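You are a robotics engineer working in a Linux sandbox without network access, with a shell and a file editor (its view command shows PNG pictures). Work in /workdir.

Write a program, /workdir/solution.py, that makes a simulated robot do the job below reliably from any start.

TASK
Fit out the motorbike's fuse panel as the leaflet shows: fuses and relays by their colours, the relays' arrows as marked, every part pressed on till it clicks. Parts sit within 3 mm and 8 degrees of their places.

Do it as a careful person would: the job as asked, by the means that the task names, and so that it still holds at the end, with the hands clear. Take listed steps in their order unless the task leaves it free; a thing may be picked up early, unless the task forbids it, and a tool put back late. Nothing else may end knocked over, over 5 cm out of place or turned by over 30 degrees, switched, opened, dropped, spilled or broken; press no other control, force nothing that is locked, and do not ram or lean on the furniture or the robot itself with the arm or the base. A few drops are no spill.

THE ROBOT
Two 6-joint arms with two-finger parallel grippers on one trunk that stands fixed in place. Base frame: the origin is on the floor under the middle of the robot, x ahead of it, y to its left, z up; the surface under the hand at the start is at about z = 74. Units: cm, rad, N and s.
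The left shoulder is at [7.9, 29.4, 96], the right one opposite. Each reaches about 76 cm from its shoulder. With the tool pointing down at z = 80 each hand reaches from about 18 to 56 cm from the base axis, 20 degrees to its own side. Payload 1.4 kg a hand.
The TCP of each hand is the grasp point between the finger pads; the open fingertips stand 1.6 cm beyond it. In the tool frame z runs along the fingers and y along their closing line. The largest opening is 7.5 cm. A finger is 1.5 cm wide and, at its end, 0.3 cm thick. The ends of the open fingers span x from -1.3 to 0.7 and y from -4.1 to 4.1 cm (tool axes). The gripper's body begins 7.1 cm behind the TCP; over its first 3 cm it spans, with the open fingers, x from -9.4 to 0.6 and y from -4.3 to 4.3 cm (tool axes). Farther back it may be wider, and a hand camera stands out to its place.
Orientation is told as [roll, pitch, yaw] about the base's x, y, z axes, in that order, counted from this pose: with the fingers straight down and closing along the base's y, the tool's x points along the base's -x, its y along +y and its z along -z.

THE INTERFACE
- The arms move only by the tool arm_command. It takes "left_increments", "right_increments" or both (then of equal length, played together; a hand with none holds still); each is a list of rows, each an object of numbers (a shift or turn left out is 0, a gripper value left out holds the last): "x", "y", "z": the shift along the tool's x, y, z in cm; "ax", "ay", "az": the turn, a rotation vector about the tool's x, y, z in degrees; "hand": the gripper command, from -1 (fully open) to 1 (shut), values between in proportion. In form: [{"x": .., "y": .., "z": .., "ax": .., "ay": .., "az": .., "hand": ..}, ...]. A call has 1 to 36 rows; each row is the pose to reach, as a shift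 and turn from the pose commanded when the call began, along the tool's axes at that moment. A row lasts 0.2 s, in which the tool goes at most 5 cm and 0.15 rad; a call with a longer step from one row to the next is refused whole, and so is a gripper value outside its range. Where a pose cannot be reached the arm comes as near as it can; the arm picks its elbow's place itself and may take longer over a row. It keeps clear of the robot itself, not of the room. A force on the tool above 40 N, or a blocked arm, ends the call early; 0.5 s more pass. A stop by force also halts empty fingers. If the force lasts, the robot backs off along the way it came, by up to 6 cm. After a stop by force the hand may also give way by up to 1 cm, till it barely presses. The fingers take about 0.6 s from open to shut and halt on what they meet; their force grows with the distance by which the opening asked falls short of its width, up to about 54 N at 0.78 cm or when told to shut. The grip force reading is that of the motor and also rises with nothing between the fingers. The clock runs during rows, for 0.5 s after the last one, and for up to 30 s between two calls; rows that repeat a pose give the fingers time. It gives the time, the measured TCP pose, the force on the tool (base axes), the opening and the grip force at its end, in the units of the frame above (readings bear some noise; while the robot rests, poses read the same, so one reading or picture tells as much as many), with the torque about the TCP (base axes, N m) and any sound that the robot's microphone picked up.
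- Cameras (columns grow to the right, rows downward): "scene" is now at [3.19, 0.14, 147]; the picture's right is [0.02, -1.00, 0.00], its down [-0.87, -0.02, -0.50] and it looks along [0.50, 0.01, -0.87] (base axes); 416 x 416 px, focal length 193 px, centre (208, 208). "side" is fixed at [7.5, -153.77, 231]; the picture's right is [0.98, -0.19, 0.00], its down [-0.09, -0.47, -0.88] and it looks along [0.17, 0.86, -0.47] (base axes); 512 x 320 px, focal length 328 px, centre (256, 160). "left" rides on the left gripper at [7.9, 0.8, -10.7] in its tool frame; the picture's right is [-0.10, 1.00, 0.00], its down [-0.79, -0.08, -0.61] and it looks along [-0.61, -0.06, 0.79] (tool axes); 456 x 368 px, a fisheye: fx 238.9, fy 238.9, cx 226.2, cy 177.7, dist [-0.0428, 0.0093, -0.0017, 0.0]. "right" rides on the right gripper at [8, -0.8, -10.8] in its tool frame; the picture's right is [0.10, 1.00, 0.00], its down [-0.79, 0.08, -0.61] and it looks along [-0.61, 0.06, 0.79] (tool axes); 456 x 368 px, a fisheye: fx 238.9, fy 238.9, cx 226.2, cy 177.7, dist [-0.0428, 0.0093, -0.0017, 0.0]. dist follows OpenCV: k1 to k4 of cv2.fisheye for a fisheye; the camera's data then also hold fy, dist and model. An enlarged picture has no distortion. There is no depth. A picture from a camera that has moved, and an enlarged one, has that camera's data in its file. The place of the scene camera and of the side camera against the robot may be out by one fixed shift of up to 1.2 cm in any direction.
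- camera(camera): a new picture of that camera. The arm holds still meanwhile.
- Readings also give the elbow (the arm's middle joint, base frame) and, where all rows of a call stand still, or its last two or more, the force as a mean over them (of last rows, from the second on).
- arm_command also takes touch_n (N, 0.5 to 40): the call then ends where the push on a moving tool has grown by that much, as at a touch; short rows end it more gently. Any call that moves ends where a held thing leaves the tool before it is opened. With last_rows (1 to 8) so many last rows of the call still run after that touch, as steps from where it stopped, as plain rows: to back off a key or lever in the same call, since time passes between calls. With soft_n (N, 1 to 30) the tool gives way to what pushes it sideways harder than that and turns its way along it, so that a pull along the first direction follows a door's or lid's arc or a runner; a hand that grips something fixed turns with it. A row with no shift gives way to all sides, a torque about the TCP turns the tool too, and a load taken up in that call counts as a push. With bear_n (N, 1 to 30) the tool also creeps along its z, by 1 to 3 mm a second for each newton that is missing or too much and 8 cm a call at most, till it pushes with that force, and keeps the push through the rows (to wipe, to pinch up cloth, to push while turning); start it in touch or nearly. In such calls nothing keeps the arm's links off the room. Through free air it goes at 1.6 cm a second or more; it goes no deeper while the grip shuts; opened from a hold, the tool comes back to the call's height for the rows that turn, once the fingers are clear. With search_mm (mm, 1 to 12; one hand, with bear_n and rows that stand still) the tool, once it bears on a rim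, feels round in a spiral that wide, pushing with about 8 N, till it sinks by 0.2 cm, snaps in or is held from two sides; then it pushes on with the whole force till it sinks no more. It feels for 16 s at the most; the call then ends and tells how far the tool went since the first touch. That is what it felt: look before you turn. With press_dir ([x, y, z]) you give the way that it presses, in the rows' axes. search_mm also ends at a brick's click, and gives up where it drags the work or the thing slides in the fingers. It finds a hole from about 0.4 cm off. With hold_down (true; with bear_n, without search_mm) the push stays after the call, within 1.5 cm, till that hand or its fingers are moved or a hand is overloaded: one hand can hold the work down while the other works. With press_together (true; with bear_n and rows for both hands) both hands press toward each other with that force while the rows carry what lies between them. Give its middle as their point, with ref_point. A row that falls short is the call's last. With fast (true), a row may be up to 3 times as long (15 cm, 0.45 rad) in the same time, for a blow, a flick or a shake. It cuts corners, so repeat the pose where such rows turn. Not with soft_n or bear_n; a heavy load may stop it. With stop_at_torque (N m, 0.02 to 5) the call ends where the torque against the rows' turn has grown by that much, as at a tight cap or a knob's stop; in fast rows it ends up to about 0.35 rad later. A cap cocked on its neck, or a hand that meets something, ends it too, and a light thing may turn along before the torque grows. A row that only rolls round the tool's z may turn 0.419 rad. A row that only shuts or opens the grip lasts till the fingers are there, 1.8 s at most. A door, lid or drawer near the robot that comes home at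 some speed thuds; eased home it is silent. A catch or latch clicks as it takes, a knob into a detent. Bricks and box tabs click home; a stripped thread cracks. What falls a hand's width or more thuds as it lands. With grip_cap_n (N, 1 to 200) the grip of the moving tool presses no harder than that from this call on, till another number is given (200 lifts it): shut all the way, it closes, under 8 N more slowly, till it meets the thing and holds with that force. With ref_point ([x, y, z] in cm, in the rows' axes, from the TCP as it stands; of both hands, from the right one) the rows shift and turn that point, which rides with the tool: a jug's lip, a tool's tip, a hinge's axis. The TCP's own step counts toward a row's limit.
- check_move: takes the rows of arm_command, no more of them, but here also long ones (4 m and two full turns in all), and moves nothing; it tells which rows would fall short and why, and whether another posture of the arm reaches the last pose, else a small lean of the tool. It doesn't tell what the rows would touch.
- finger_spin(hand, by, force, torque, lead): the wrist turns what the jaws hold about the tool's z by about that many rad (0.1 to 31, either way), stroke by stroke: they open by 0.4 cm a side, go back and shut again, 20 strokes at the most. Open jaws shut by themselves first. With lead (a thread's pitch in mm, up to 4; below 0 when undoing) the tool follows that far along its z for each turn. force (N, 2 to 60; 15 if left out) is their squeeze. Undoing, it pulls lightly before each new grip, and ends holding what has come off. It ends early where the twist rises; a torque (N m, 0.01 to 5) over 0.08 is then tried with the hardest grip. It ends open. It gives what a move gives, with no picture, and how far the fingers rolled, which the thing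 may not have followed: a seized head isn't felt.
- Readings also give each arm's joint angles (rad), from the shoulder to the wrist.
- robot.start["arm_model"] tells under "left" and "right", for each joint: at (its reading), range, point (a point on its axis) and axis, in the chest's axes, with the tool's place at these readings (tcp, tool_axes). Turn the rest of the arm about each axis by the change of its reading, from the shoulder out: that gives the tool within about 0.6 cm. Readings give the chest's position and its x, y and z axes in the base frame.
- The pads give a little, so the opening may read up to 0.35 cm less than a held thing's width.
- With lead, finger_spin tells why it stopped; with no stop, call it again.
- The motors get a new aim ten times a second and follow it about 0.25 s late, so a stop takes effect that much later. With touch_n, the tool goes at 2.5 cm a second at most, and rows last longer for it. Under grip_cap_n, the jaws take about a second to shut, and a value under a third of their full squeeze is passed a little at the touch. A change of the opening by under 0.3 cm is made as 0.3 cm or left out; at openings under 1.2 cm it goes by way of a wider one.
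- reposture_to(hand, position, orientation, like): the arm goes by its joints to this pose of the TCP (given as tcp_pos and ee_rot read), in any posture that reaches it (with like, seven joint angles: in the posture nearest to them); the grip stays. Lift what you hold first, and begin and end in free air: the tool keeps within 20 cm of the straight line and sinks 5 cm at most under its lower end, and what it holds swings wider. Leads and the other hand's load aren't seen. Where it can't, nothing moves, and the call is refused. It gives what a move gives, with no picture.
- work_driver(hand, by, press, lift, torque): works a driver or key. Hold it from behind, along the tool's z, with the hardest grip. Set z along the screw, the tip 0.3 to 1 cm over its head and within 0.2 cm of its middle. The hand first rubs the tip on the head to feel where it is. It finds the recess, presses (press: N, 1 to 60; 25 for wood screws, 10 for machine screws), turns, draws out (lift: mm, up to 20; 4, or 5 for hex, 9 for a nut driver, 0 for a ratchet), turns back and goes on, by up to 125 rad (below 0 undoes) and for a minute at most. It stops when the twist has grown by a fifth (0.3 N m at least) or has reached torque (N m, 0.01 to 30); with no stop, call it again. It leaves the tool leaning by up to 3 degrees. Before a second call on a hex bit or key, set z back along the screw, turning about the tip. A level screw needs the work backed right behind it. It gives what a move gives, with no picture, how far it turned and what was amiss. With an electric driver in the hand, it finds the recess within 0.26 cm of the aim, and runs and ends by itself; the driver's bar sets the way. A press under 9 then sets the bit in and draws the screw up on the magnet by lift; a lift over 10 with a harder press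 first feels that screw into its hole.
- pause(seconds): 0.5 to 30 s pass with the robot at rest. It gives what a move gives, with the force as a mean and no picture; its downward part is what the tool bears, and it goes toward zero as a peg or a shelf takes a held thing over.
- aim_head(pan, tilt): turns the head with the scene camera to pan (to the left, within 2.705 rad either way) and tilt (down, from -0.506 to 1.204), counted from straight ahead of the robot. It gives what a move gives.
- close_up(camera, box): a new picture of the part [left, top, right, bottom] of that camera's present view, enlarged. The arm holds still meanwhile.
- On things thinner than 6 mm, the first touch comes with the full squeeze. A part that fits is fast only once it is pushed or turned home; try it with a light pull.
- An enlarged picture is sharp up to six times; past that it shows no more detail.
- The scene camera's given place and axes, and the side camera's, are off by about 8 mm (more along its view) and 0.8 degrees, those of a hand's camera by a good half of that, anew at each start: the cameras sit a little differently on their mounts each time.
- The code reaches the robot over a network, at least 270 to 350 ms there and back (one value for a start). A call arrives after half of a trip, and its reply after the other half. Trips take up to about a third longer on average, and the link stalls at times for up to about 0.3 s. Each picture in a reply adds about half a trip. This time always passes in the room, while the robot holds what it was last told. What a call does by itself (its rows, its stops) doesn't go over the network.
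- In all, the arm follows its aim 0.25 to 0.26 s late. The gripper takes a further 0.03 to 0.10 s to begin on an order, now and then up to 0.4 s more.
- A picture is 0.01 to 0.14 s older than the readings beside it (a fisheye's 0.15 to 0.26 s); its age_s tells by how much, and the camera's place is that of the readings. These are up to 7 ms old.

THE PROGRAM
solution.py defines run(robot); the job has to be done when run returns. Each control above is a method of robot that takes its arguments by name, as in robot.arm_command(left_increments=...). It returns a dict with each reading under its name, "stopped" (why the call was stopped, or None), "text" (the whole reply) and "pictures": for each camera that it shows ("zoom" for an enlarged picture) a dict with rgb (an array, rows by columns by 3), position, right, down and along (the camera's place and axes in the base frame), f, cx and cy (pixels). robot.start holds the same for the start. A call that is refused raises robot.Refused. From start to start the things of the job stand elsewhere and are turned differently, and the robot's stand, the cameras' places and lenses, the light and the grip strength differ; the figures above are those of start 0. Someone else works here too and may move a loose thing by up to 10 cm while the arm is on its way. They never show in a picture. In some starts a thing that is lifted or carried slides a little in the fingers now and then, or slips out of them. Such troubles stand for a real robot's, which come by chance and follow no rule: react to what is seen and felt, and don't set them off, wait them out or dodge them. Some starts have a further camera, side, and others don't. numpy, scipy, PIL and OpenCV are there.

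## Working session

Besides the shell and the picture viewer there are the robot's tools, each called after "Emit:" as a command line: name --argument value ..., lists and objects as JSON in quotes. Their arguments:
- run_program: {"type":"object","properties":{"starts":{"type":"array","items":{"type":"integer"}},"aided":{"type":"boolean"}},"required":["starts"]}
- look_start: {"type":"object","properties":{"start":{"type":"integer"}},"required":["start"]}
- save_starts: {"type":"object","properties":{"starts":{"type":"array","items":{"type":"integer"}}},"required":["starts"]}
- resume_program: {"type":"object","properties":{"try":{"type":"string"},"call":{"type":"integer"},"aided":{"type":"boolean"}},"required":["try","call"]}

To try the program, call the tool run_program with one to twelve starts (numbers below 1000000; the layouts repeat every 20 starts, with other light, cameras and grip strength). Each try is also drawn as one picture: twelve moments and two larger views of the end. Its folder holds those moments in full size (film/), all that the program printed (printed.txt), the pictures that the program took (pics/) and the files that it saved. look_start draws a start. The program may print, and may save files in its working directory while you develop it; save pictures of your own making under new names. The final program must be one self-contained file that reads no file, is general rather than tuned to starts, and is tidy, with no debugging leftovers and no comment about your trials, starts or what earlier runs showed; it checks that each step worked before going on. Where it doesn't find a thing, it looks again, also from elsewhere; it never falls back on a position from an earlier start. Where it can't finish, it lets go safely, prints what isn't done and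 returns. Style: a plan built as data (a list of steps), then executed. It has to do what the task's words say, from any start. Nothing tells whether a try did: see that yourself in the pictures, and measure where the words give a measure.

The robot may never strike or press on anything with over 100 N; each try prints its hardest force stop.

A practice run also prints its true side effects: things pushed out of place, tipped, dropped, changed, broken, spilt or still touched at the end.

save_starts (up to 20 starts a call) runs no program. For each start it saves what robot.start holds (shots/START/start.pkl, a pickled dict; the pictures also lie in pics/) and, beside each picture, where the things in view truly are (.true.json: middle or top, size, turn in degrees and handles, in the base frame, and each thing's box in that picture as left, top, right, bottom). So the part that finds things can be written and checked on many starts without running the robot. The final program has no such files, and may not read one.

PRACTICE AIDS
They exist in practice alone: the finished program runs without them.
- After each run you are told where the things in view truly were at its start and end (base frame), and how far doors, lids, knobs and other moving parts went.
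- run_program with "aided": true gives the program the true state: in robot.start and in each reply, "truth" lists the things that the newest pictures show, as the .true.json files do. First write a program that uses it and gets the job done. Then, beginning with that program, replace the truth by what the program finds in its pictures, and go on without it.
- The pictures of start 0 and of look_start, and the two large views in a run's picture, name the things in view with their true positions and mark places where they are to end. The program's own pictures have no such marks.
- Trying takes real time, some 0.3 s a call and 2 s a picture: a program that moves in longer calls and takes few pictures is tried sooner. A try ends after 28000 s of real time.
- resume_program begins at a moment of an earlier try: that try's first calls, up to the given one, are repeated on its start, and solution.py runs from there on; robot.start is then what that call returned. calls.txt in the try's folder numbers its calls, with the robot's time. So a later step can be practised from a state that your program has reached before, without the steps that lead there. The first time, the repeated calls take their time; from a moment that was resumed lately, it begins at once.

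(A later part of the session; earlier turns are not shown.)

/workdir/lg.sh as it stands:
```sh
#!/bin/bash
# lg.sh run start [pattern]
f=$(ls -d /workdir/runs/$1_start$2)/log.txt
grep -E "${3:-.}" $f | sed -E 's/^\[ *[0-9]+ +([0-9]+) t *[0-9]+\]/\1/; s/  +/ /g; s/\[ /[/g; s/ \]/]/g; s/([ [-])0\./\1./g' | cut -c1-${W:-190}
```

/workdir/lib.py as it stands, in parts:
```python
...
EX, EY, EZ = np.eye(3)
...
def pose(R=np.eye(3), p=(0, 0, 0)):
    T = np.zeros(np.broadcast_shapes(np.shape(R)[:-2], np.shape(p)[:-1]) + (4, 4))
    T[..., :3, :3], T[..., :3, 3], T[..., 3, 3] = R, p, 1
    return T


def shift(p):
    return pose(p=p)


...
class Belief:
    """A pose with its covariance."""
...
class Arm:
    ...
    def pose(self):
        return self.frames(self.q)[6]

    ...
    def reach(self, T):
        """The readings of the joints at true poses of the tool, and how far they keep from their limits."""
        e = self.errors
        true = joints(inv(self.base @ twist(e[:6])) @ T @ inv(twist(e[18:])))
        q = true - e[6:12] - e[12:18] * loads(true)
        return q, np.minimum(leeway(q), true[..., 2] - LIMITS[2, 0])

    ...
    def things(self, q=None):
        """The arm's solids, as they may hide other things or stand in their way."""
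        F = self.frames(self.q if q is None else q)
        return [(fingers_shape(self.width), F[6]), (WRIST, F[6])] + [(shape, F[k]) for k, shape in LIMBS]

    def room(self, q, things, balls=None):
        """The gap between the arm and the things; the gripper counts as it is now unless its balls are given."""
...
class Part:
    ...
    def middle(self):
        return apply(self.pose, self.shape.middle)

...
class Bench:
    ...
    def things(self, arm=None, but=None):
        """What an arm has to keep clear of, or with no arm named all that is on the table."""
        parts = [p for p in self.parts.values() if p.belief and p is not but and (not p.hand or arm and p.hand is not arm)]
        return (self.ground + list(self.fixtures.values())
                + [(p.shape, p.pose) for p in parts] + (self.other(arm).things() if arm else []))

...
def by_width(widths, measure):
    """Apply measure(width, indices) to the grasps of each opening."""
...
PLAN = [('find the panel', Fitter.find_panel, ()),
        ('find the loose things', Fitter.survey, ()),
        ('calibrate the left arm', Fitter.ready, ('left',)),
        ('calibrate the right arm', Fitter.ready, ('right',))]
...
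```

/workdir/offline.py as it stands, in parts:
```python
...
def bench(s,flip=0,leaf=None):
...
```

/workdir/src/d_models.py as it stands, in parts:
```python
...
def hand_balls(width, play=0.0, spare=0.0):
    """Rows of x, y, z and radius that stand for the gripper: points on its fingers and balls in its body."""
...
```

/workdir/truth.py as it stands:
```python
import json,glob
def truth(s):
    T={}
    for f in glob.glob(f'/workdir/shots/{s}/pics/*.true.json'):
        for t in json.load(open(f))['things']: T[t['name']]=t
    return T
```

```bash
cd /workdir && cat > t_why.py <<'E'
from offline import *
import sys,collections
cases=[(1,0,'red fuse'),(1,0,'blue fuse'),(1,1,'blue relay'),(1,1,'white relay'),(3,0,'blue relay'),(4,0,'green fuse'),(4,0,'blue fuse'),(6,0,'white relay'),(6,0,'flasher can'),(6,0,'ignition unit'),(7,0,'blue fuse'),(8,0,'green fuse'),(9,0,'blue fuse'),(10,0,'flasher can'),(11,0,'white relay'),(11,0,'flasher can'),(12,0,'flasher can'),(13,0,'flasher can'),(15,0,'blue relay'),(16,0,'white relay'),(16,1,'flasher can'),(19,0,'white relay'),(19,0,'flasher can')]
for s,flip,k in cases:
    b=bench(s,flip)
    for n in [a[2][0] for a in PLAN[4:]]:
        if n==k: break
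        b.parts[n].belief=Belief(b.parts[n].seat,np.eye(6))
    p=b.parts[k]; g=p.grasps; poses=p.pose@g.poses; ok=poses[:,2,2]<-0.57
    names=['table','shelf','panel']+list(b.fixtures)+[n for n,q in b.parts.items() if q.belief and q is not p]
    out=[]
    for a in b.arms:
        q,m=a.reach(poses); m2=a.reach(poses@shift(-4*EZ))[1]; i=np.flatnonzero(ok&(np.minimum(m,m2)>.05))
        if not len(i): out.append('unreach'); continue
        gaps=np.array([by_width(g.widths[i],lambda w,kk:a.room(q[i[kk]],[th],hand_balls(w,0,.5))) for th in b.things(but=p)]); gaps[0]+=.35 if p.shape.span<2 else -.1
        best=gaps.min(0).argmax(); out.append('%d reach, %d free, best %.2f %s'%(len(i),(gaps.min(0)>.2).sum(),gaps.min(0).max(),names[gaps[:,best].argmin()]))
    print(s,k,p.middle.round(1),'base',(p.middle-b.ground[1][1][:3,3])[:2].round(0),'axis %.0f'%np.degrees(np.arctan2(p.pose[1,2],p.pose[0,2])),out)
E
python3 t_why.py
```

```text
1 red fuse [-19.4  13.2   0.3] base [21. 29.] axis -8 ['132 reach, 0 free, best 0.03 fuse stand', 'unreach']
1 blue fuse [-8.2  9.   0.6] base [33. 24.] axis 172 ['130 reach, 2 free, best 0.25 panel', 'unreach']
1 blue relay [ 1.2 23.1  1.4] base [42. 38.] axis -155 ['114 reach, 0 free, best 0.09 relay stand', 'unreach']
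1 white relay [ 8.7 18.6  1.4] base [50. 34.] axis 110 ['260 reach, 0 free, best -0.01 relay stand', 'unreach']
3 blue relay [-2.9 25.5  1.4] base [43. 36.] axis 164 ['114 reach, 0 free, best 0.16 relay stand', 'unreach']
4 green fuse [-7.6  5.9  1.1] base [38. 21.] axis 128 ['154 reach, 0 free, best 0.12 panel', 'unreach']
4 blue fuse [-3.7 23.3  0.3] base [42. 39.] axis -68 ['336 reach, 132 free, best 0.73 table', 'unreach']
6 white relay [ 0.4 23.2  1.4] base [56. 19.] axis -177 ['65 reach, 0 free, best -0.26 relay stand', 'unreach']
6 flasher can [-13.4   0.7   1.5] base [42. -4.] axis 123 ['115 reach, 3 free, best 0.62 fuse stand', '298 reach, 16 free, best 0.94 fuse stand']
6 ignition unit [ 10.1 -16.3   1.2] base [ 66. -21.] axis 104 ['unreach', 'unreach']
7 blue fuse [-19.4  15.6   0.3] base [26. 21.] axis 15 ['231 reach, 0 free, best 0.11 fuse stand', '48 reach, 0 free, best -2.57 shelf']
8 green fuse [-19.6   5.7   0.3] base [36. 16.] axis 51 ['312 reach, 146 free, best 0.73 table', '66 reach, 32 free, best 0.67 table']
9 blue fuse [-18.8  13.5   0.3] base [32. 24.] axis 10 ['140 reach, 12 free, best 0.37 fuse stand', '24 reach, 0 free, best -0.23 table']
10 flasher can [ 8.5 -7.6  3.1] base [59. -7.] axis -92 ['52 reach, 0 free, best -0.32 panel', '134 reach, 0 free, best 0.05 panel']
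11 white relay [10.6 24.   1.4] base [61. 29.] axis -18 ['50 reach, 0 free, best 0.20 board', 'unreach']
11 flasher can [13.7 -2.7  1.5] base [64.  3.] axis 5 ['36 reach, 0 free, best -0.21 table', '14 reach, 0 free, best -2.15 panel']
12 flasher can [16.3 -1.2  1.5] base [67.  4.] axis -156 ['24 reach, 0 free, best -0.19 table', '1 reach, 0 free, best -2.12 panel']
13 flasher can [  6.5 -15.5   1.5] base [57. -5.] axis -56 ['42 reach, 0 free, best -0.21 table', '133 reach, 0 free, best -0.09 flasher stand']
15 blue relay [ 4.9 22.9  1.4] base [51. 23.] axis -25 ['91 reach, 0 free, best 0.03 relay stand', 'unreach']
16 white relay [ 3.7 23.3  1.4] base [60. 29.] axis -12 ['63 reach, 16 free, best 0.44 relay stand', 'unreach']
16 flasher can [  4.3 -23.5   2.3] base [ 60. -18.] axis 16 ['unreach', '80 reach, 0 free, best 0.14 flasher stand']
19 white relay [ 4.8 22.3  1.4] base [61. 18.] axis -8 ['47 reach, 0 free, best -0.09 relay stand', 'unreach']
19 flasher can [  6.8 -24.    1.5] base [ 63. -29.] axis 141 ['unreach', '71 reach, 1 free, best 0.42 flasher stand']
```

```bash
cd /workdir && for s in 21 22 23; do ./lg.sh 012 $s "=====|press|eased|check |TROUBLE|chain" | sed -n '/===== fit/,$p' | awk '/=====/{f=($0!~/fuse|can/)} f' | grep -v chain | sed -E 's/press \[([^ ]+ [^ ]+) [^]]*\]/p \1 |/' | cut -c1-90 | paste -sd';' | sed 's/;[0-9]* =====/\n==/g; s/;[0-9]* p/;/g' ; done
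```

```text
68 ===== fit the ignition unit; -.02 -.1 | 1.36 [1.2 -.5 -.3] 2.31; -.07 -.04 | 1.3 [-1.8 .7 -.1] 2.31; -.06 .02 | .97 [-3.3 2.5 -.1] 2.31; -.09 . | .88 [-.5 1. .6] 2.31; -.05 -.03 | .59 [.4 .6 .5] 2.31; .01 .01 | .41 [-.4 1.2 .5] 2.31; .05 .04 | .18 [-1.4 .4 -.4] 2.31; -.03 -.02 | .19 [-.5 -.5 3.2] 2.31; -.02 -.03 | .24 [-2.1 1.9 9.] 2.31; .02 -.02 | .3 [-1.8 . 15.7] 2.31; .09 -.02 | .26 [2.4 -2.3 19.2] 2.31;140 eased [.04 .05 -.08 .09 .55 -.33] [-5.2 2.9 -3.2] heard: snap;144 check ignition unit .91 514 [-.02 -.01 -.06 1.12 -.18 -.17] True
== fit the white relay; -.01 -.03 | 1.47 [1.6 . .5] 2.71; .03 .06 | 1.38 [.9 -.7 -.1] 2.71; .03 .07 | 1.24 [-.5 -.4 .5] 2.71; .01 .01 | 1.04 [-.6 .2 1.4] 2.71; -.08 -.01 | .86 [-1.4 . 1.8] 2.71; -.12 .08 | .76 [-3.7 1. 3.6] 2.71; -.08 -.02 | .75 [1.5 -.4 7.6] 2.71; -.06 .05 | .67 [1.9 -.8 10.7] 2.71; -.03 .03 | .63 [2.5 -.6 15.2] 2.71; -.01 -.08 | .55 [-1.8 .7 17.2] 2.71; .01 -.07 | .55 [-.2 .2 23.4] 2.71; .13 .06 | .37 [-.5 .8 24.7] 2.71; .25 .08 | .28 [-1.4 .7 27.2] 2.71; .26 -.02 | .03 [1.3 1.3 28.2] 2.71;382 eased [-.04 .02 .04 -.06 -.16 .12] [3.3 -1. -.9] heard: snap;386 check white relay .85 496 [.04 .01 -.11 .31 .93 -.07] True
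298 ===== fit the ignition unit; -.01 . | 1.5 [-1.5 1.4 -.8] 2.33; -.03 -.03 | 1.46 [-3. 2.1 -.6] 2.33; -.07 .01 | 1.26 [-.3 .4 -.1] 2.33; -.02 -.12 | 1.05 [.5 -.6 -1.5] 2.33; -. -.04 | .81 [-1.4 1.6 -1.1] 2.33; .04 .03 | .68 [-3.2 2. -.8] 2.33; . .05 | .53 [-2.2 1.1 -.1] 2.33; -.07 -.06 | .23 [.2 .9 -.1] 2.33; -.02 .01 | .07 [-3.2 1.9 1.3] 2.33; -.02 . | .17 [3.7 -2.4 7.9] 2.33; .04 .02 | .12 [.9 -1. 8.1] 2.33; .03 .01 | .12 [-.9 -.2 12.7] 2.33; .08 . | .02 [-3.8 2.5 14.5] 2.33;377 eased [.11 .02 -.05 . .23 -.15] [-3.5 2.5 -4.7] heard: snap;381 check ignition unit .9 652 [-.02 -.01 -.01 -1.04 -.02 -.53] True
68 ===== fit the lid; .66 -.02 | 2.33 [1.6 -.5 .9] 3.42; .69 -.06 | 2.2 [.9 -.3 .5] 3.42; .61 -.06 | 2.04 [-1.5 .2 -.7] 3.42; .52 -.08 | 1.8 [-2.3 1.9 .8] 3.42; .46 -.06 | 1.67 [-2.6 2.8 .] 3.42; .38 .01 | 1.34 [1.6 -.8 -.9] 3.42; .35 -.02 | 1.1 [.8 .3 .3] 3.42; .24 -.08 | .94 [-3.5 2.3 1.4] 3.42; .28 -.07 | .89 [-2.8 2.2 1.9] 3.42; .16 -.05 | .51 [-2.4 1.7 .9] 3.42; .09 -.02 | .44 [-1.4 1.4 3.3] 3.42; .06 -.01 | .39 [-2.8 1.8 5.1] 3.42; .08 .04 | .37 [2.4 -3.1 8.5] 3.42; .12 .02 | .42 [1.6 -1.8 12.6] 3.42; .03 -. | .3 [-.1 -.4 14.6] 3.42;126 eased [.01 -.09 -.27 .02 .45 .47] [3.9 -1. -.8] heard: snap;130 check lid .67 1711 [-.01 -.06 .13 -.03 .49 .4] True
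== fit the blue relay;184 TROUBLE the blue relay is not where it was seen; -.14 -.06 | 1.53 [-.3 .6 -.6] 2.7; -.07 -.07 | 1.41 [2.2 -1.5 -.4] 2.7; -.11 -.12 | 1.18 [3.6 -1.2 .2] 2.7; -.09 -.02 | 1.16 [-2.9 1.4 .] 2.7; -.17 -.06 | 1.0 [-1.4 .7 .2] 2.7; -.05 -.07 | .84 [.5 -.4 1.9] 2.7; -.09 -. | .75 [3. -.6 4.8] 2.7; -.02 .01 | .73 [2.4 -3.2 6.8] 2.7; . -.01 | .67 [-2.2 -.8 8.8] 2.7; .01 -. | .6 [2.2 -2.1 11.4] 2.7; .01 -.02 | .44 [-3.2 -.2 12.3] 2.7; .05 .01 | .46 [-4.4 -1.1 16.2] 2.7; .06 -.02 | .48 [1. -4.1 20.] 2.7; .08 -.05 | .45 [-2.7 -3.8 24.] 2.7; .22 -.17 | .36 [-1. -5.3 26.4] 2.7; .16 -.21 | .14 [-3. -3.6 28.] 2.7; .22 -.28 | -.13 [-2.3 -4.3 29.] 2.7; .23 -.28 | -.26 [-2.7 -3.3 28.4] 2.7; .24 -.28 | -.28 [-6.2 -2.7 31.8] 2.73; .23 -.29 | -.28 [-1.5 -4.2 33.9] 2.73;294 eased [.06 .01 -.23 -.47 .07 -1.07] [3.1 -3. -1.4] ;298 check blue relay .71 499 [.07 -.04 .21 -.35 -1.74 1.9] False; -.12 -.01 | .84 [-4.5 .5 9.3] .0; -.05 -.09 | .86 [.3 -.8 14.5] .0; -.01 -.14 | .86 [-.5 .1 17.9] .0; .06 -.12 | .5 [-1.9 1.1 17.1] .0;311 eased [-.04 -.15 -.33 .11 1.06 -.28] [-4.8 .7 5.7] heard: snap;314 check blue relay .65 477 [.01 -.01 .01 1.1 .85 .59] True
```

```bash
cd /workdir && wc -l src/*.py && cat build.py && cat hooks.py && cat x_order.py && cat lg.sh && cat ed.py
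```

```text
   90 src/a_geom.py
  116 src/b_shape.py
  257 src/c_vision.py
  113 src/d_models.py
  246 src/e_arm.py
  111 src/f_parts.py
  144 src/g_bench.py
  221 src/h_survey.py
  168 src/i_plan.py
  297 src/j_skills.py
   29 src/k_run.py
 1792 total
"""build.py [final] [extra.py]: concatenate src/*.py into solution.py (dev: with debug lines and hooks)"""
import sys,glob,re
final='final' in sys.argv[1:]
extra=[a for a in sys.argv[1:] if a.endswith('.py')]
text=''.join(open(f).read() for f in sorted(glob.glob('/workdir/src/*.py')))
if final:
    text='\n'.join(l for l in text.split('\n') if not l.endswith('# dbg')).rstrip()+'\n'
    open('/workdir/solution.py','w').write(text)
else:
    text+='\n'+open('/workdir/hooks.py').read()
    open('/workdir/lib.py','w').write(text)
    for e in extra: text+='\n'+open(e).read()
    open('/workdir/solution.py','w').write(text)
print(len(text.split('\n')),'lines')
# ======== dev hooks
import pickle, time, os, sys
np.set_printoptions(precision=2, suppress=True, linewidth=170)
VERBOSE=False; _T0=time.time(); _N=[0]; _LINK=[None]
def deg(T): return untwist(T)*[1,1,1,57.3,57.3,57.3]
def log(*a):
    L=_LINK[0]
    a=[round(float(x),2) if isinstance(x,(float,np.floating)) else x for x in a]
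    print('[%4.0f %3d t%4.0f]'%(time.time()-_T0,getattr(L,'n',0),L.readings.get('t',0) if L else 0),*a,flush=True,file=sys.stdout if os.getcwd()=='/workdir' else open('log.txt','a'))
def draw(v,things,scale=1.0,gamma=0.7,spacing=5):
    im=(255*(np.clip(v.rgb[...,::-1],0,255)/255.)**gamma).astype(np.uint8); im=cv2.resize(im,None,fx=scale,fy=scale,interpolation=cv2.INTER_CUBIC)
    for sh,TT in things:
        o=Outline(v,sh,TT,spacing)
        if len(o.u)<1: continue
        o.measure(5); s=o.match(np.zeros(len(o.u)),1.5)[2]
        for u,k in zip(o.u,s): cv2.circle(im,tuple(int(round(((a+.5)*scale-.5)*8)) for a in u),7,(0,255,0) if k>.35 else (255,0,255),-1,cv2.LINE_AA,3)
    return im
def show(tag,v,*things,**more):
    _N[0]+=1; name='d%03d_%s'%(_N[0],tag.replace(' ','_'))
    if _LINK[0] is None or os.getcwd()=='/workdir': return
    im=draw(v,things); cv2.putText(im,name,(2,12),0,0.45,(0,255,255),1); cv2.imwrite(name+'.jpg',im)
    pk=lambda L:[(s.solids,T) for s,T in L]
    pickle.dump(dict(rgb=np.clip(v.rgb+.5,0,255).astype(np.uint8),f=v.f,c=v.c,camera=v.camera,screens=pk(v.screens),things=pk(things),**more),open(name+'.pkl','wb'))
def unshow(f):
    d=pickle.load(open(f,'rb')); v=View.__new__(View); up=lambda L:[(Shape(s),T) for s,T in L]
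    v.rgb=d['rgb'].astype(np.float32); v.f=d['f']; v.c=d['c']; v.camera=d['camera']; v.screens=up(d['screens']); v.size=np.array(v.rgb.shape[1::-1]); v.d=d
    return v,up(d['things'])
_init,_call=Link.__init__,Link.call
def _i(self,robot): _init(self,robot); _LINK[0]=self; self.n=0
def _c(self,control,**k):
    self.n+=1; r=_call(self,control,**k)
    if r.get('stopped'): log('STOPPED',r['stopped'])
    extra=[l for l in r['text'].split('\n') if not re.match(r'(t:|left_|right_|chest|head pan|(left|right) joints allow)',l)]
    if extra and control!='close_up': log('TEXT',control,' | '.join(extra)[:400])
    return r
import re
Link.__init__,Link.call=_i,_c

def _pack(o):
    import io
    class P(pickle.Pickler):
        def persistent_id(s,x):
            if _LINK[0] is not None and x is _LINK[0].robot: return 'robot'
            if x is PANEL: return 'PANEL'
            if isinstance(x,type) and x.__name__ in('Shape','Arm','Link','Bench','Part','Belief','View','Planner','Surveyor','Grasps','Fitter') : return x.__name__
    f=io.BytesIO(); P(f).dump(o); return f.getvalue()
def checkpoint(o,tag):
    if os.getcwd()=='/workdir': return
    open('ck_%03d_%s.pkl'%(_LINK[0].n,tag.replace(' ','_')),'wb').write(_pack(o)); log('checkpoint',tag)
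def restore(path,robot=None):
    class U(pickle.Unpickler):
        def persistent_load(s,x): return robot if x=='robot' else globals()[x]
    o=U(open(path,'rb')).load(); _LINK[0]=o.link
    if not hasattr(o.link,'sizes'): o.link.sizes=dict(scene=np.array([416,416]),left=np.array([456,368]),right=np.array([456,368]))
    return o
def true_parts(b,s):
    sys.path.insert(0,'/workdir'); from truth import truth
    T=truth(s%20); P=np.array([*np.array(T['fuse stand']['centre'][:2])+(14.3,-11.6),74])
    return {k:dict(t,at=np.array(t['centre'])-P) for k,t in T.items()}
def start_number(): return int(re.search(r'start(\d+)',os.getcwd()).group(1))

def dev_run(b,steps):
    import traceback
    if 'STEPS' in globals(): b,steps=STEPS(b,steps)
    for what,skill,args in steps:
        log('=====',what)
        try: skill(b,*args)
        except Trouble as t:
            log('FAILED',what,t); print('FAILED',what,t)
            if skill is not Fitter.fit: return
            try: b.let_go()
            except Trouble as t: log('FAILED let go',t); return
        except Exception: log('CRASH',traceback.format_exc()); print('CRASH',what); return
        if what=='calibrate the right arm': checkpoint(b,'cal')
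    b.let_go(); log('END')
def STEPS(b,steps):
    s=start_number(); parts=steps[4:]
    pick={0:[4,2,8],1:[3,5,1],2:[2,6,3],3:[8,7,0]}[s%4]
    return b,steps[:4]+[parts[k] for k in pick]
#!/bin/bash
# lg.sh run start [pattern]
f=$(ls -d /workdir/runs/$1_start$2)/log.txt
grep -E "${3:-.}" $f | sed -E 's/^\[ *[0-9]+ +([0-9]+) t *[0-9]+\]/\1/; s/  +/ /g; s/\[ /[/g; s/ \]/]/g; s/([ [-])0\./\1./g' | cut -c1-${W:-190}
def sub(p,a,b,n=1):
    p='/workdir/'+(p if '.' in p else [f for f in ('src/'+x for x in __import__('os').listdir('/workdir/src')) if f.startswith('src/'+p+'_')][0])
    s=open(p).read(); assert s.count(a)>=1,(p,a); open(p,'w').write(s.replace(a,b) if n==0 else s.replace(a,b,n))
def between(p,a,b,new):
    p='/workdir/'+(p if '.' in p else [f for f in ('src/'+x for x in __import__('os').listdir('/workdir/src')) if f.startswith('src/'+p+'_')][0])
    s=open(p).read(); i=s.index(a); j=s.index(b,i) if b else len(s); open(p,'w').write(s[:i]+new+s[j:])
```

```bash
cd /workdir && cat src/a_geom.py src/b_shape.py src/c_vision.py
```

```text
"""Fit out a motorbike's fuse panel with two arms.

Every part is found by fitting its shape to the edges in camera pictures. One hand picks it up as it lies, the
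hands pass it on until one holds it from above, and that hand presses it home. Lengths are in cm. The world frame
is the panel's: its middle on the table, x away from the robot, z up. A part's frame is at the middle of its
underside as fitted.
"""
import copy
import itertools

import cv2
import numpy as np
from numpy.linalg import inv, norm
from scipy.optimize import least_squares
from scipy.spatial.transform import Rotation

EX, EY, EZ = np.eye(3)


class Trouble(Exception):
    """A step did not turn out as planned."""


# ---------------------------------------------------------------- poses

def unit(v):
    v = np.asarray(v, float)
    return v / (norm(v, axis=-1, keepdims=True) + 1e-12)


def rot(v):
    v = np.array(v, float)
    return Rotation.from_rotvec(v.reshape(-1, 3)).as_matrix().reshape(v.shape[:-1] + (3, 3))


def pose(R=np.eye(3), p=(0, 0, 0)):
    T = np.zeros(np.broadcast_shapes(np.shape(R)[:-2], np.shape(p)[:-1]) + (4, 4))
    T[..., :3, :3], T[..., :3, 3], T[..., 3, 3] = R, p, 1
    return T


def shift(p):
    return pose(p=p)


def turn(axis, degrees):
    return pose(rot(np.radians(degrees)[..., None] * np.asarray(axis)))


def twist(x):
    return pose(rot(x[..., 3:]), x[..., :3])


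def untwist(T):
    angles = Rotation.from_matrix(T[..., :3, :3].reshape(-1, 3, 3)).as_rotvec()
    return np.concatenate([T[..., :3, 3], angles.reshape(T.shape[:-2] + (3,))], -1)


def apply(T, X):
    X = np.asarray(X)
    if X.ndim == 1:
        return T[..., :3, :3] @ X + T[..., :3, 3]
    return X @ np.swapaxes(T[..., :3, :3], -1, -2) + T[..., None, :3, 3]


def degrees_between(A, B):
    return np.degrees(norm(untwist(inv(A) @ B)[..., 3:], axis=-1))


def adjoint(T):
    R = T[:3, :3]
    return np.block([[R, np.cross(T[:3, 3], R.T).T], [np.zeros((3, 3)), R]])


def spread(cm, degrees, frame=np.eye(4)):
    """Covariance of a pose from standard deviations along the axes of a frame that is given in the pose's own."""
    A = adjoint(frame) * np.r_[np.broadcast_to(cm, 3), np.radians(np.broadcast_to(degrees, 3))]
    return A @ A.T


def smooth(x, lo, hi):
    t = np.clip((x - lo) / (hi - lo), 0, 1)
    return t * t * (3 - 2 * t)


def shortfall(value, least, enough):
    """A cost that is endless under the least value and nothing from enough on."""
    return np.where(value < least, np.inf, np.clip((enough - value) / (enough - least), 0, 1) ** 2)


# ---------------------------------------------------------------- shapes

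# name: (direction of its hue in degrees, rank of its brightness)
PAINTS = {'any': (None, 0), 'blue': (248, 0), 'red': (32, 0), 'green': (166, 0), 'yellow': (78, 0),
          'orange': (54, 0), 'brass': (66, 0), 'wood': (56, 0), 'white': (None, 4), 'grey': (None, 3),
          'dark': (None, 2), 'black': (None, 1), 'metal': (None, 0), 'hidden': (None, 0)}
PAINT = {name: i for i, name in enumerate(PAINTS)}
HUE = np.array([(0, 0) if hue is None else rot(np.radians(hue) * EZ)[:2, 0] for hue, _ in PAINTS.values()])
VIVID = [PAINT[name] for name in ('blue', 'red', 'green', 'yellow', 'orange')]
RANK = np.array([rank for _, rank in PAINTS.values()])
SQUARE = np.array([(-1, -1), (1, -1), (1, 1), (-1, 1)])


def circle(r, n=24):
    return r * turn(EZ, np.arange(n) * 360 / n)[:, :2, 0]


def level(outline, z):
    return np.c_[outline, np.full(len(outline), z)]


def loft(lower, upper, paint, radius=0.0, weight=1.0):
    """A convex solid between two outlines, with the radius of its edges and how much they count in a fit."""
    return np.array([lower, upper], float), paint, radius, weight


def prism(outline, z0, z1, paint, at=(0, 0, 0), axes='xyz', **more):
    order = [axes.index(a) for a in 'xyz']
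    return loft(*(level(outline, z)[:, order] + at for z in (z0, z1)), paint, **more)


def box(at, size, paint, **more):
    return prism(SQUARE * size[:2] / 2, -size[2] / 2, size[2] / 2, paint, at, **more)


def collar(outer, inner, height, paint, at):
    return [prism([outer[i - 1], outer[i], inner[i], inner[i - 1]], 0, height, paint, at) for i in range(len(outer))]


class Shape:
    """A union of convex solids with their planes and edges."""

    def __init__(self, solids):
        self.solids, self.planes, edges = solids, [], []
        for k, (ends, *_) in enumerate(solids):
            lo, hi = ends
            n, mid = len(lo), ends.mean((0, 1))
            lo2, hi2 = np.roll(ends, -1, 1)
            N = np.vstack([np.cross(lo2 + hi2 - lo - hi, hi + hi2 - lo - lo2),
                           np.cross(lo - lo[0], lo2 - lo[0]).sum(0), np.cross(hi - hi[0], hi2 - hi[0]).sum(0)])
            P = np.vstack([(lo + hi + lo2 + hi2) / 4, lo.mean(0), hi.mean(0)])
            N = unit(N) * np.sign(((P - mid) * N).sum(1))[:, None]
            self.planes.append((N, (N * P).sum(1)))
            for i in range(n):
                edges += [(*lo[i], *lo2[i], *N[i], *N[n], k), (*hi[i], *hi2[i], *N[i], *N[n + 1], k),
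                          (*lo[i], *hi[i], *N[i], *N[(i - 1) % n], k)]
        edges = np.array(edges)
        self.a, self.b, self.n1, self.n2 = (edges[:, i:i + 3] for i in (0, 3, 6, 9))
        self.owner = edges[:, 12].astype(int)
        self.paint = np.array([PAINT[s[1]] for s in solids])
        self.radius, self.weight = np.array([s[2:] for s in solids], float).T
        self.points = np.vstack([s[0].reshape(-1, 3) for s in solids])
        self.low, self.high = self.points.min(0), self.points.max(0)
        self.middle, self.span = (self.low + self.high) / 2, norm(self.high - self.low) / 2
        self.centres = np.array([s[0].mean((0, 1)) for s in solids])
        self.spans = np.array([norm(s[0] - c, axis=-1).max() for s, c in zip(solids, self.centres)])

    def joined(self, other, T):
        return Shape(self.solids + [(apply(T, ends), *rest) for ends, *rest in other.solids])

    def cast(self, eye, rays):
        """Distance, solid and face normal that each unit ray meets first."""
        depth, solid, normal = np.full(len(rays), np.inf), np.full(len(rays), -1), np.zeros((len(rays), 3))
        to = self.centres - eye
        near = (to ** 2).sum(1) - np.maximum(rays @ to.T, 0) ** 2 < self.spans ** 2
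        for k in np.flatnonzero(near.any(0)):
            i = np.flatnonzero(near[:, k])
            N, d = self.planes[k]
            slope = rays[i] @ N.T
            t = (d - N @ eye) / np.where(np.abs(slope) < 1e-9, 1e-9, slope)
            enter = np.where(slope <= -1e-9, t, -np.inf)
            face, first = enter.argmax(1), enter.max(1)
            hit = (first < np.where(slope > -1e-9, t, np.inf).min(1)) & (first > 0) & (first < depth[i])
            depth[i[hit]], solid[i[hit]], normal[i[hit]] = first[hit], k, N[face[hit]]
        return depth, solid, normal

    def gap(self, X, limit):
        """How far points keep from the shape at the least, told up to a limit for each."""
        gap = np.array(limit, float)
        outside = np.maximum(np.abs(X - self.middle) - (self.high - self.low) / 2, 0)
        near = np.flatnonzero(norm(outside, axis=1) < gap)
        if len(near):
            for (N, d), centre, span in zip(self.planes, self.centres, self.spans):
                i = near[norm(X[near] - centre, axis=1) < span + gap[near]]
                gap[i] = np.minimum(gap[i], (X[i] @ N.T - d).max(1))
        return gap


def clearance(balls, radii, things, limit=3.0):
    """The least gap between each set of balls and some things, which are pairs of a shape and its pose."""
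    X = balls.reshape(-1, 3)
    gap = np.broadcast_to(radii + limit, balls.shape[:-1]).ravel()
    for shape, T in things:
        gap = shape.gap(apply(inv(T), X), gap)
    return (gap.reshape(balls.shape[:-1]) - radii).min(-1)


def blocked(eye, rays, depth, things):
    """Which lines of sight end on one of the things before their depth."""
    out = np.zeros(len(rays), bool)
    for shape, T in things:
        M = inv(T)
        out |= shape.cast(apply(M, eye), rays @ M[:3, :3].T)[0] < depth
    return out


# ---------------------------------------------------------------- fitting shapes to pictures

def chroma(rgb):
    r, g, b = rgb[..., 0], rgb[..., 1], rgb[..., 2]
    return np.stack([r - g, (r + g) / 2 - b], -1) / (r + g + b + 25)[..., None]


def likeness(rgb, paint):
    """How much colours look like a paint that has a hue."""
    c = chroma(rgb)
    strength = (c * HUE[paint]).sum(-1)
    return smooth(strength, 0.02, 0.12) * smooth(strength / (norm(c, axis=-1) + 1e-6), 0.7, 0.9)


def rate(inside, outside, step, inner, outer):
    """How well a step between two colours fits an edge between two paints, from 0 to 1."""
    rating = step ** 2 / (step ** 2 + (5 + 0.045 * (inside + outside).mean(-1)) ** 2)
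    for paint, own, other in ((inner, inside, outside), (outer, outside, inside)):
        hue = HUE[paint]
        stronger = smooth(((chroma(own) - chroma(other)) * hue).sum(-1), 0, 0.08)
        vivid = likeness(own, paint) * np.where(inner != outer, stronger, 1)
        plain = 1 - 0.9 * smooth(norm(chroma(own), axis=-1), 0.14, 0.3)
        rating = rating * np.where(hue.any(-1), vivid, np.where(paint > 0, plain, 1))
    sign = np.sign(RANK[inner] - RANK[outer]) * (RANK[inner] * RANK[outer] > 0)
    return rating * np.where(sign * (inside - outside).sum(-1) < 0, 0.1, 1)


class View:
    """An undistorted picture, its camera's pose, and the things that may hide others in it."""

    def __init__(self, picture, camera, gains=1.0):
        self.rgb = cv2.GaussianBlur((picture['rgb'] * gains).astype(np.float32), (0, 0), 0.7)
        self.f, self.c = picture['f'], np.array([picture['cx'], picture['cy']]) - 0.5
        self.camera, self.screens = camera, []
        self.size = np.array(self.rgb.shape[1::-1])

    def but(self, **changes):
        other = copy.copy(self)
        vars(other).update(changes)
        return other

    def seen_from(self, T):
        """The same view with its poses told in another frame."""
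        M = inv(T)
        return self.but(camera=M @ self.camera, screens=[(shape, M @ S) for shape, S in self.screens])

    def pixel(self, X):
        return X[..., :2] / np.maximum(X[..., 2:], 1e-3) * self.f + self.c

    def project(self, X):
        return self.pixel(apply(inv(self.camera), X))

    def ray(self, u):
        return unit(np.concatenate([(u - self.c) / self.f, np.ones(np.shape(u)[:-1] + (1,))], -1))

    def scale(self, X):
        return self.f / apply(inv(self.camera), X)[2]

    def sample(self, u):
        u = u.astype(np.float32).reshape(len(u), -1, 2)
        return cv2.remap(self.rgb, u[..., 0], u[..., 1], cv2.INTER_LINEAR, borderMode=cv2.BORDER_REPLICATE)

    def crop(self, X, half, size):
        """The part within half (cm) of a point, as a square picture of that size."""
        scale = size / (2 * half * self.scale(X))
        corner = self.project(X) - (size - 1) / 2 / scale
        rgb = cv2.GaussianBlur(self.rgb, (0, 0), 0.35 / scale) if scale < 0.7 else self.rgb
        rgb = cv2.warpAffine(rgb, np.c_[np.eye(2), -corner] * scale, (size, size), borderMode=cv2.BORDER_REPLICATE)
        return self.but(rgb=rgb, f=self.f * scale, c=(self.c - corner) * scale, size=np.array([size, size]))

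    def hidden(self, u, depth):
        return blocked(self.camera[:3, 3], self.ray(u) @ self.camera[:3, :3].T, depth, self.screens)

    def patches(self, shape, T, count=48):
        """Colour, solid and place of the shape's visible surface at a grid of pixels."""
        M = inv(T) @ self.camera
        u = np.clip(self.project(apply(T, shape.points)), 0, self.size - 1)
        u = np.stack(np.meshgrid(*np.linspace(u.min(0), u.max(0), count).T), -1).reshape(-1, 2)
        rays = self.ray(u) @ M[:3, :3].T
        depth, solid, _ = shape.cast(M[:3, 3], rays)
        seen = (solid >= 0) & ~self.hidden(u, depth - 0.05)
        return self.sample(u)[seen, 0], solid[seen], M[:3, 3] + rays[seen] * depth[seen, None]


class Outline:
    """Points on those edges of a shape that a view should show."""

    def __init__(self, view, s, T, spacing):
        M = inv(view.camera) @ T
        eye = inv(M)[:3, 3]
        f1, f2 = (((eye - s.a) * n).sum(1) > 0 for n in (s.n1, s.n2))
        A, B = apply(M, s.a), apply(M, s.b)
        length = np.minimum(norm(view.pixel(A) - view.pixel(B), axis=1), 3000)
        bend = (s.n1 * s.n2).sum(1)
        use = ((f1 != f2) | (f1 & (bend < 0.8))) & (length > 1.5) & (np.minimum(A[:, 2], B[:, 2]) > 1)
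        count = np.where(use & (s.weight[s.owner] > 0), np.ceil(length / spacing), 0).astype(int)
        e = np.repeat(np.arange(len(count)), count)
        t = (np.arange(len(e)) - np.repeat(np.cumsum(count) - count, count) + 0.5) / count[e]
        X = s.a[e] + t[:, None] * (s.b - s.a)[e]
        along, outward = unit(s.b - s.a)[e], (s.n1 + s.n2)[e]
        side = unit(np.cross(along, X - eye))
        side *= np.where((side * outward).sum(1) < 0, -1, 1)[:, None]
        rounding = np.where((f1 != f2)[e, None], side, unit(outward)) - outward / (1.01 + bend)[e, None]
        u, depth = view.pixel(apply(M, X)), norm(X - eye, axis=1)
        n = unit(view.pixel(apply(M, X + 0.01 * along)) - u) @ [[0, 1], [-1, 0]]
        n *= np.where(((view.pixel(apply(M, X + 0.01 * side)) - u) * n).sum(1) < 0, -1, 1)[:, None]
        keep = np.flatnonzero(((u > 3) & (u < view.size - 4)).all(1))
        keep = keep[s.cast(eye, unit(X[keep] - eye))[0] > depth[keep] - 0.03]
        for pixels in (-4, 4):
            keep = keep[~view.hidden(u[keep] + pixels * n[keep], depth[keep] - 0.02)]
        (_, k0, m0), (_, k1, m1) = (s.cast(eye, view.ray(u[keep] + k * n[keep]) @ M[:3, :3]) for k in (-1.2, 1.2))
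        p0, p1 = (np.where(k < 0, 0, s.paint[k]) for k in (k0, k1))
        real = ((p0 != p1) | ((m0 * m1).sum(1) < 0.8)) & (p0 != PAINT['hidden']) & (p1 != PAINT['hidden'])
        keep = keep[real]
        self.view, self.n, self.inner, self.outer = view, n[keep], p0[real], p1[real]
        self.edge, self.t = e[keep], t[keep]  # dbg
        self.X = (X + s.radius[s.owner[e], None] * rounding)[keep]
        self.u = view.pixel(apply(M, self.X))
        share = np.minimum(length / np.maximum(count, 1) / spacing, 1) * s.weight[s.owner]
        self.weight = share[e[keep]] * np.where(self.inner == self.outer, 0.4, 1)

    def measure(self, reach):
        """Rate every offset along the normals as the place of the edge."""
        line = self.u[:, None] + np.arange(-reach - 3, reach + 4.0)[:, None] * self.n[:, None]
        tangent = (self.n @ [[0, 1], [-1, 0]])[:, None]
        rgb = sum(self.view.sample(line + k * tangent) for k in (-1.5, 0, 1.5)) / 3
        step = norm(rgb[:, 2:] - rgb[:, :-2], axis=2)
        before, here, after = step[:, 1:-3], step[:, 2:-2], step[:, 3:-1]
        fraction = np.clip((after - before) / (2 * (2 * here - before - after) + 1e-6), -0.5, 0.5)
        self.offsets = np.arange(-reach, reach + 1.0) + fraction
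        inside, outside = (rgb[:, :-6] + rgb[:, 1:-5]) / 2, (rgb[:, 5:-1] + rgb[:, 6:]) / 2
        peak = (here >= before) & (here > after) & ((line > 1) & (line < self.view.size - 2)).all(2)[:, 3:-3]
        self.rating = peak * rate(inside, outside, here, self.inner[:, None], self.outer[:, None])

    def match(self, moved, blur):
        """Where each edge lies if it is expected so many pixels on, how sure that is, and its best rating."""
        w = self.rating * np.exp(-0.5 * ((self.offsets - moved[:, None]) / blur) ** 2)
        total = w.sum(1)
        return (w * self.offsets).sum(1) / (total + 1e-9), total / (total + 0.25), w.max(1)

    def slopes(self, T):
        """How far the points have moved along their normals at a pose, and how that changes with the pose."""
        M = inv(self.view.camera) @ T
        X = apply(M, self.X)
        g = self.view.f / X[:, 2:] * np.c_[self.n, -(self.n * X[:, :2]).sum(1) / X[:, 2]] @ M[:3, :3]
        return ((self.view.pixel(X) - self.u) * self.n).sum(1), np.c_[g, np.cross(self.X, g)]


class Fit:
    """The pose of a shape that best explains the edges in a view, given a prior pose with its covariance."""

    def __init__(self, view, shape, prior, cov, reach, start=None, spacing=7):
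        T, info = prior if start is None else start, inv(cov)
        self.T, self.info, self.score, self.length = prior, info, 0.0, 0.0
        for r in [r for r in (reach, reach / 2.2) if r > 6] + [6, 4]:
            o = Outline(view, shape, T, spacing)
            if len(o.u) < 4:
                return
            o.measure(int(r * 1.3) + 1)
            for blur in np.geomspace(r / 1.7, max(r / 4.5, 1.0), 6):
                moved, J = o.slopes(T)
                place, sure, _ = o.match(moved, blur)
                w = sure * o.weight * spacing / 14 / blur ** 2
                H = info + (J.T * w) @ J
                T = T @ twist(1.25 * np.linalg.solve(H, info @ untwist(inv(T) @ prior) + J.T @ (w * (place - moved))))
        self.T, self.info, self.length = T, H, o.weight.sum() * spacing
        self.score = o.match(o.slopes(T)[0], 1.5)[2] @ o.weight * spacing / (self.length + 20)


def best_fit(view, shape, prior, cov, radius, **more):
    """A fit that starts from several places across the line of sight, up to a radius (cm) from the prior."""
    pixels = radius * view.scale(apply(prior, shape.middle))
    starts = [(0, 0), *circle(0.65 * radius, 6)] if pixels > 16 else [(0, 0)]
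    reach = min(max(pixels, 8), 14 + pixels / 5)
    fits = [Fit(view, shape, prior, cov, reach, shift(view.camera[:3, :2] @ s) @ prior, **more) for s in starts]
    return max(fits, key=lambda fit: fit.score)


def candidates(view, shape, poses, radius, count, pixels=56):
    """The best of some poses that share about one place, with their scores, each slid to where it fits."""
    half = 1.15 * shape.span + radius
    size = int(half * pixels / shape.span)
    small = view.crop(apply(poses[0], shape.middle), half, size)
    slide = int(radius * size / half / 2)
    grid = np.mgrid[:size, :size][::-1].transpose(1, 2, 0)
    ways, maps, found = circle(1, 16), {}, []

    def evidence(inner, outer, way):
        if (inner, outer, way) not in maps:
            a, b, c, d = (small.sample(grid + k * ways[way]) for k in (-2, -1, 1, 2))
            step = norm(c - b, axis=-1)
            across = norm(small.sample(grid + ways[way - 4]) - small.sample(grid - ways[way - 4]), axis=-1)
            m = (rate(a, d, 0.7 * step, inner, outer) * smooth(step / (across + 1), 1.0, 2.2)).astype(np.float32)
            m = 0.4 * m + 0.4 * cv2.dilate(m, np.ones((3, 3))) + 0.2 * cv2.dilate(m, np.ones((5, 5)))
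            maps[inner, outer, way] = np.pad(m, slide)
        return maps[inner, outer, way]

    for T in poses:
        o = Outline(small, shape, T, 4)
        way = np.round(np.arctan2(o.n[:, 1], o.n[:, 0]) * 8 / np.pi).astype(int) % 16
        total = np.zeros((2 * slide + 1, 2 * slide + 1), np.float32)
        for (x, y), w, *edge in zip(np.round(o.u).astype(int), o.weight, o.inner, o.outer, way):
            total += w * evidence(*edge)[y:y + 2 * slide + 1, x:x + 2 * slide + 1]
        y, x = np.unravel_index(total.argmax(), total.shape)
        X = apply(inv(small.camera) @ T, shape.middle)
        old, new = (small.camera[:3, :3] @ small.ray(small.pixel(X) + d) for d in ((0, 0), (x - slide, y - slide)))
        moved = norm(X) * (new * old[2] / new[2] - old) if old[2] < -0.3 else norm(X) * (new - old)
        found.append((total.max() / (o.weight.sum() + 15), shift(moved) @ T))
    return sorted(found, key=lambda f: -f[0])[:count]


def agreement(view, shape, T):
    """How well the colours inside a shape's outline at a pose are its own, from 0 to 1."""
    rgb, solid, _ = view.patches(shape, T)
    paint, main = shape.paint[solid], shape.paint[0]
    rgb, paint = rgb[paint != PAINT['hidden']], paint[paint != PAINT['hidden']]
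    if len(rgb) < 20 or main in VIVID and VIVID[np.argmax(HUE[VIVID] @ chroma(rgb[paint == main]).sum(0))] != main:
        return 0.0
    light = smooth(rgb.mean(1), 45, 90)
    plain = 1 - smooth(norm(chroma(rgb), axis=1), 0.1, 0.22)
    plain *= np.select([paint == PAINT['black'], paint == PAINT['white']], [1 - light, light], 1)
    return np.average(np.where(HUE[paint].any(1), likeness(rgb, paint), plain), weights=np.bincount(paint)[paint] ** -0.5)


def recognise(view, shape, guesses, doubt):
    """The score and pose of the best fit that starts from one of some candidates."""
    fits = [Fit(view, shape, T, doubt, min(0.3 * shape.span, 1.0) * view.scale(apply(T, shape.middle)))
            for _, T in guesses]
    return max([(fit.score * agreement(view, shape, fit.T), fit.T) for fit in fits], key=lambda f: f[0], default=(0, None))


class Belief:
    """A pose with its covariance."""

    def __init__(self, T, cov):
        self.T, self.cov = T, cov

    def moved(self, left=np.eye(4), right=np.eye(4), more=0.0):
        A = adjoint(inv(right))
        return Belief(left @ self.T @ right, A @ self.cov @ A.T + more)

    def inverse(self):
        A = adjoint(self.T)
        return Belief(inv(self.T), A @ self.cov @ A.T)

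    def after(self, view, shape, radius, cm=0.02, degrees=0.3, start=None):
        """The belief once a view is taken in whose camera may be out by so much, and how well the shape fitted."""
        middle = apply(self.T, shape.middle)
        sight = middle - view.camera[:3, 3]
        axes = Rotation.align_vectors([sight @ self.T[:3, :3]], [EZ])[0].as_matrix()
        depth = np.hypot(cm, norm(sight) * 0.012 / np.sqrt(shape.span))
        S = self.cov + spread((cm, cm, depth), degrees, pose(axes, shape.middle))
        fit = best_fit(view, shape, self.T, S, radius) if start is None else Fit(view, shape, self.T, S, 12, start)
        K = self.cov @ inv(S)
        return Belief(self.T @ twist(K @ untwist(inv(self.T) @ fit.T)), self.cov - K @ (S - inv(fit.info)) @ K.T), fit
```

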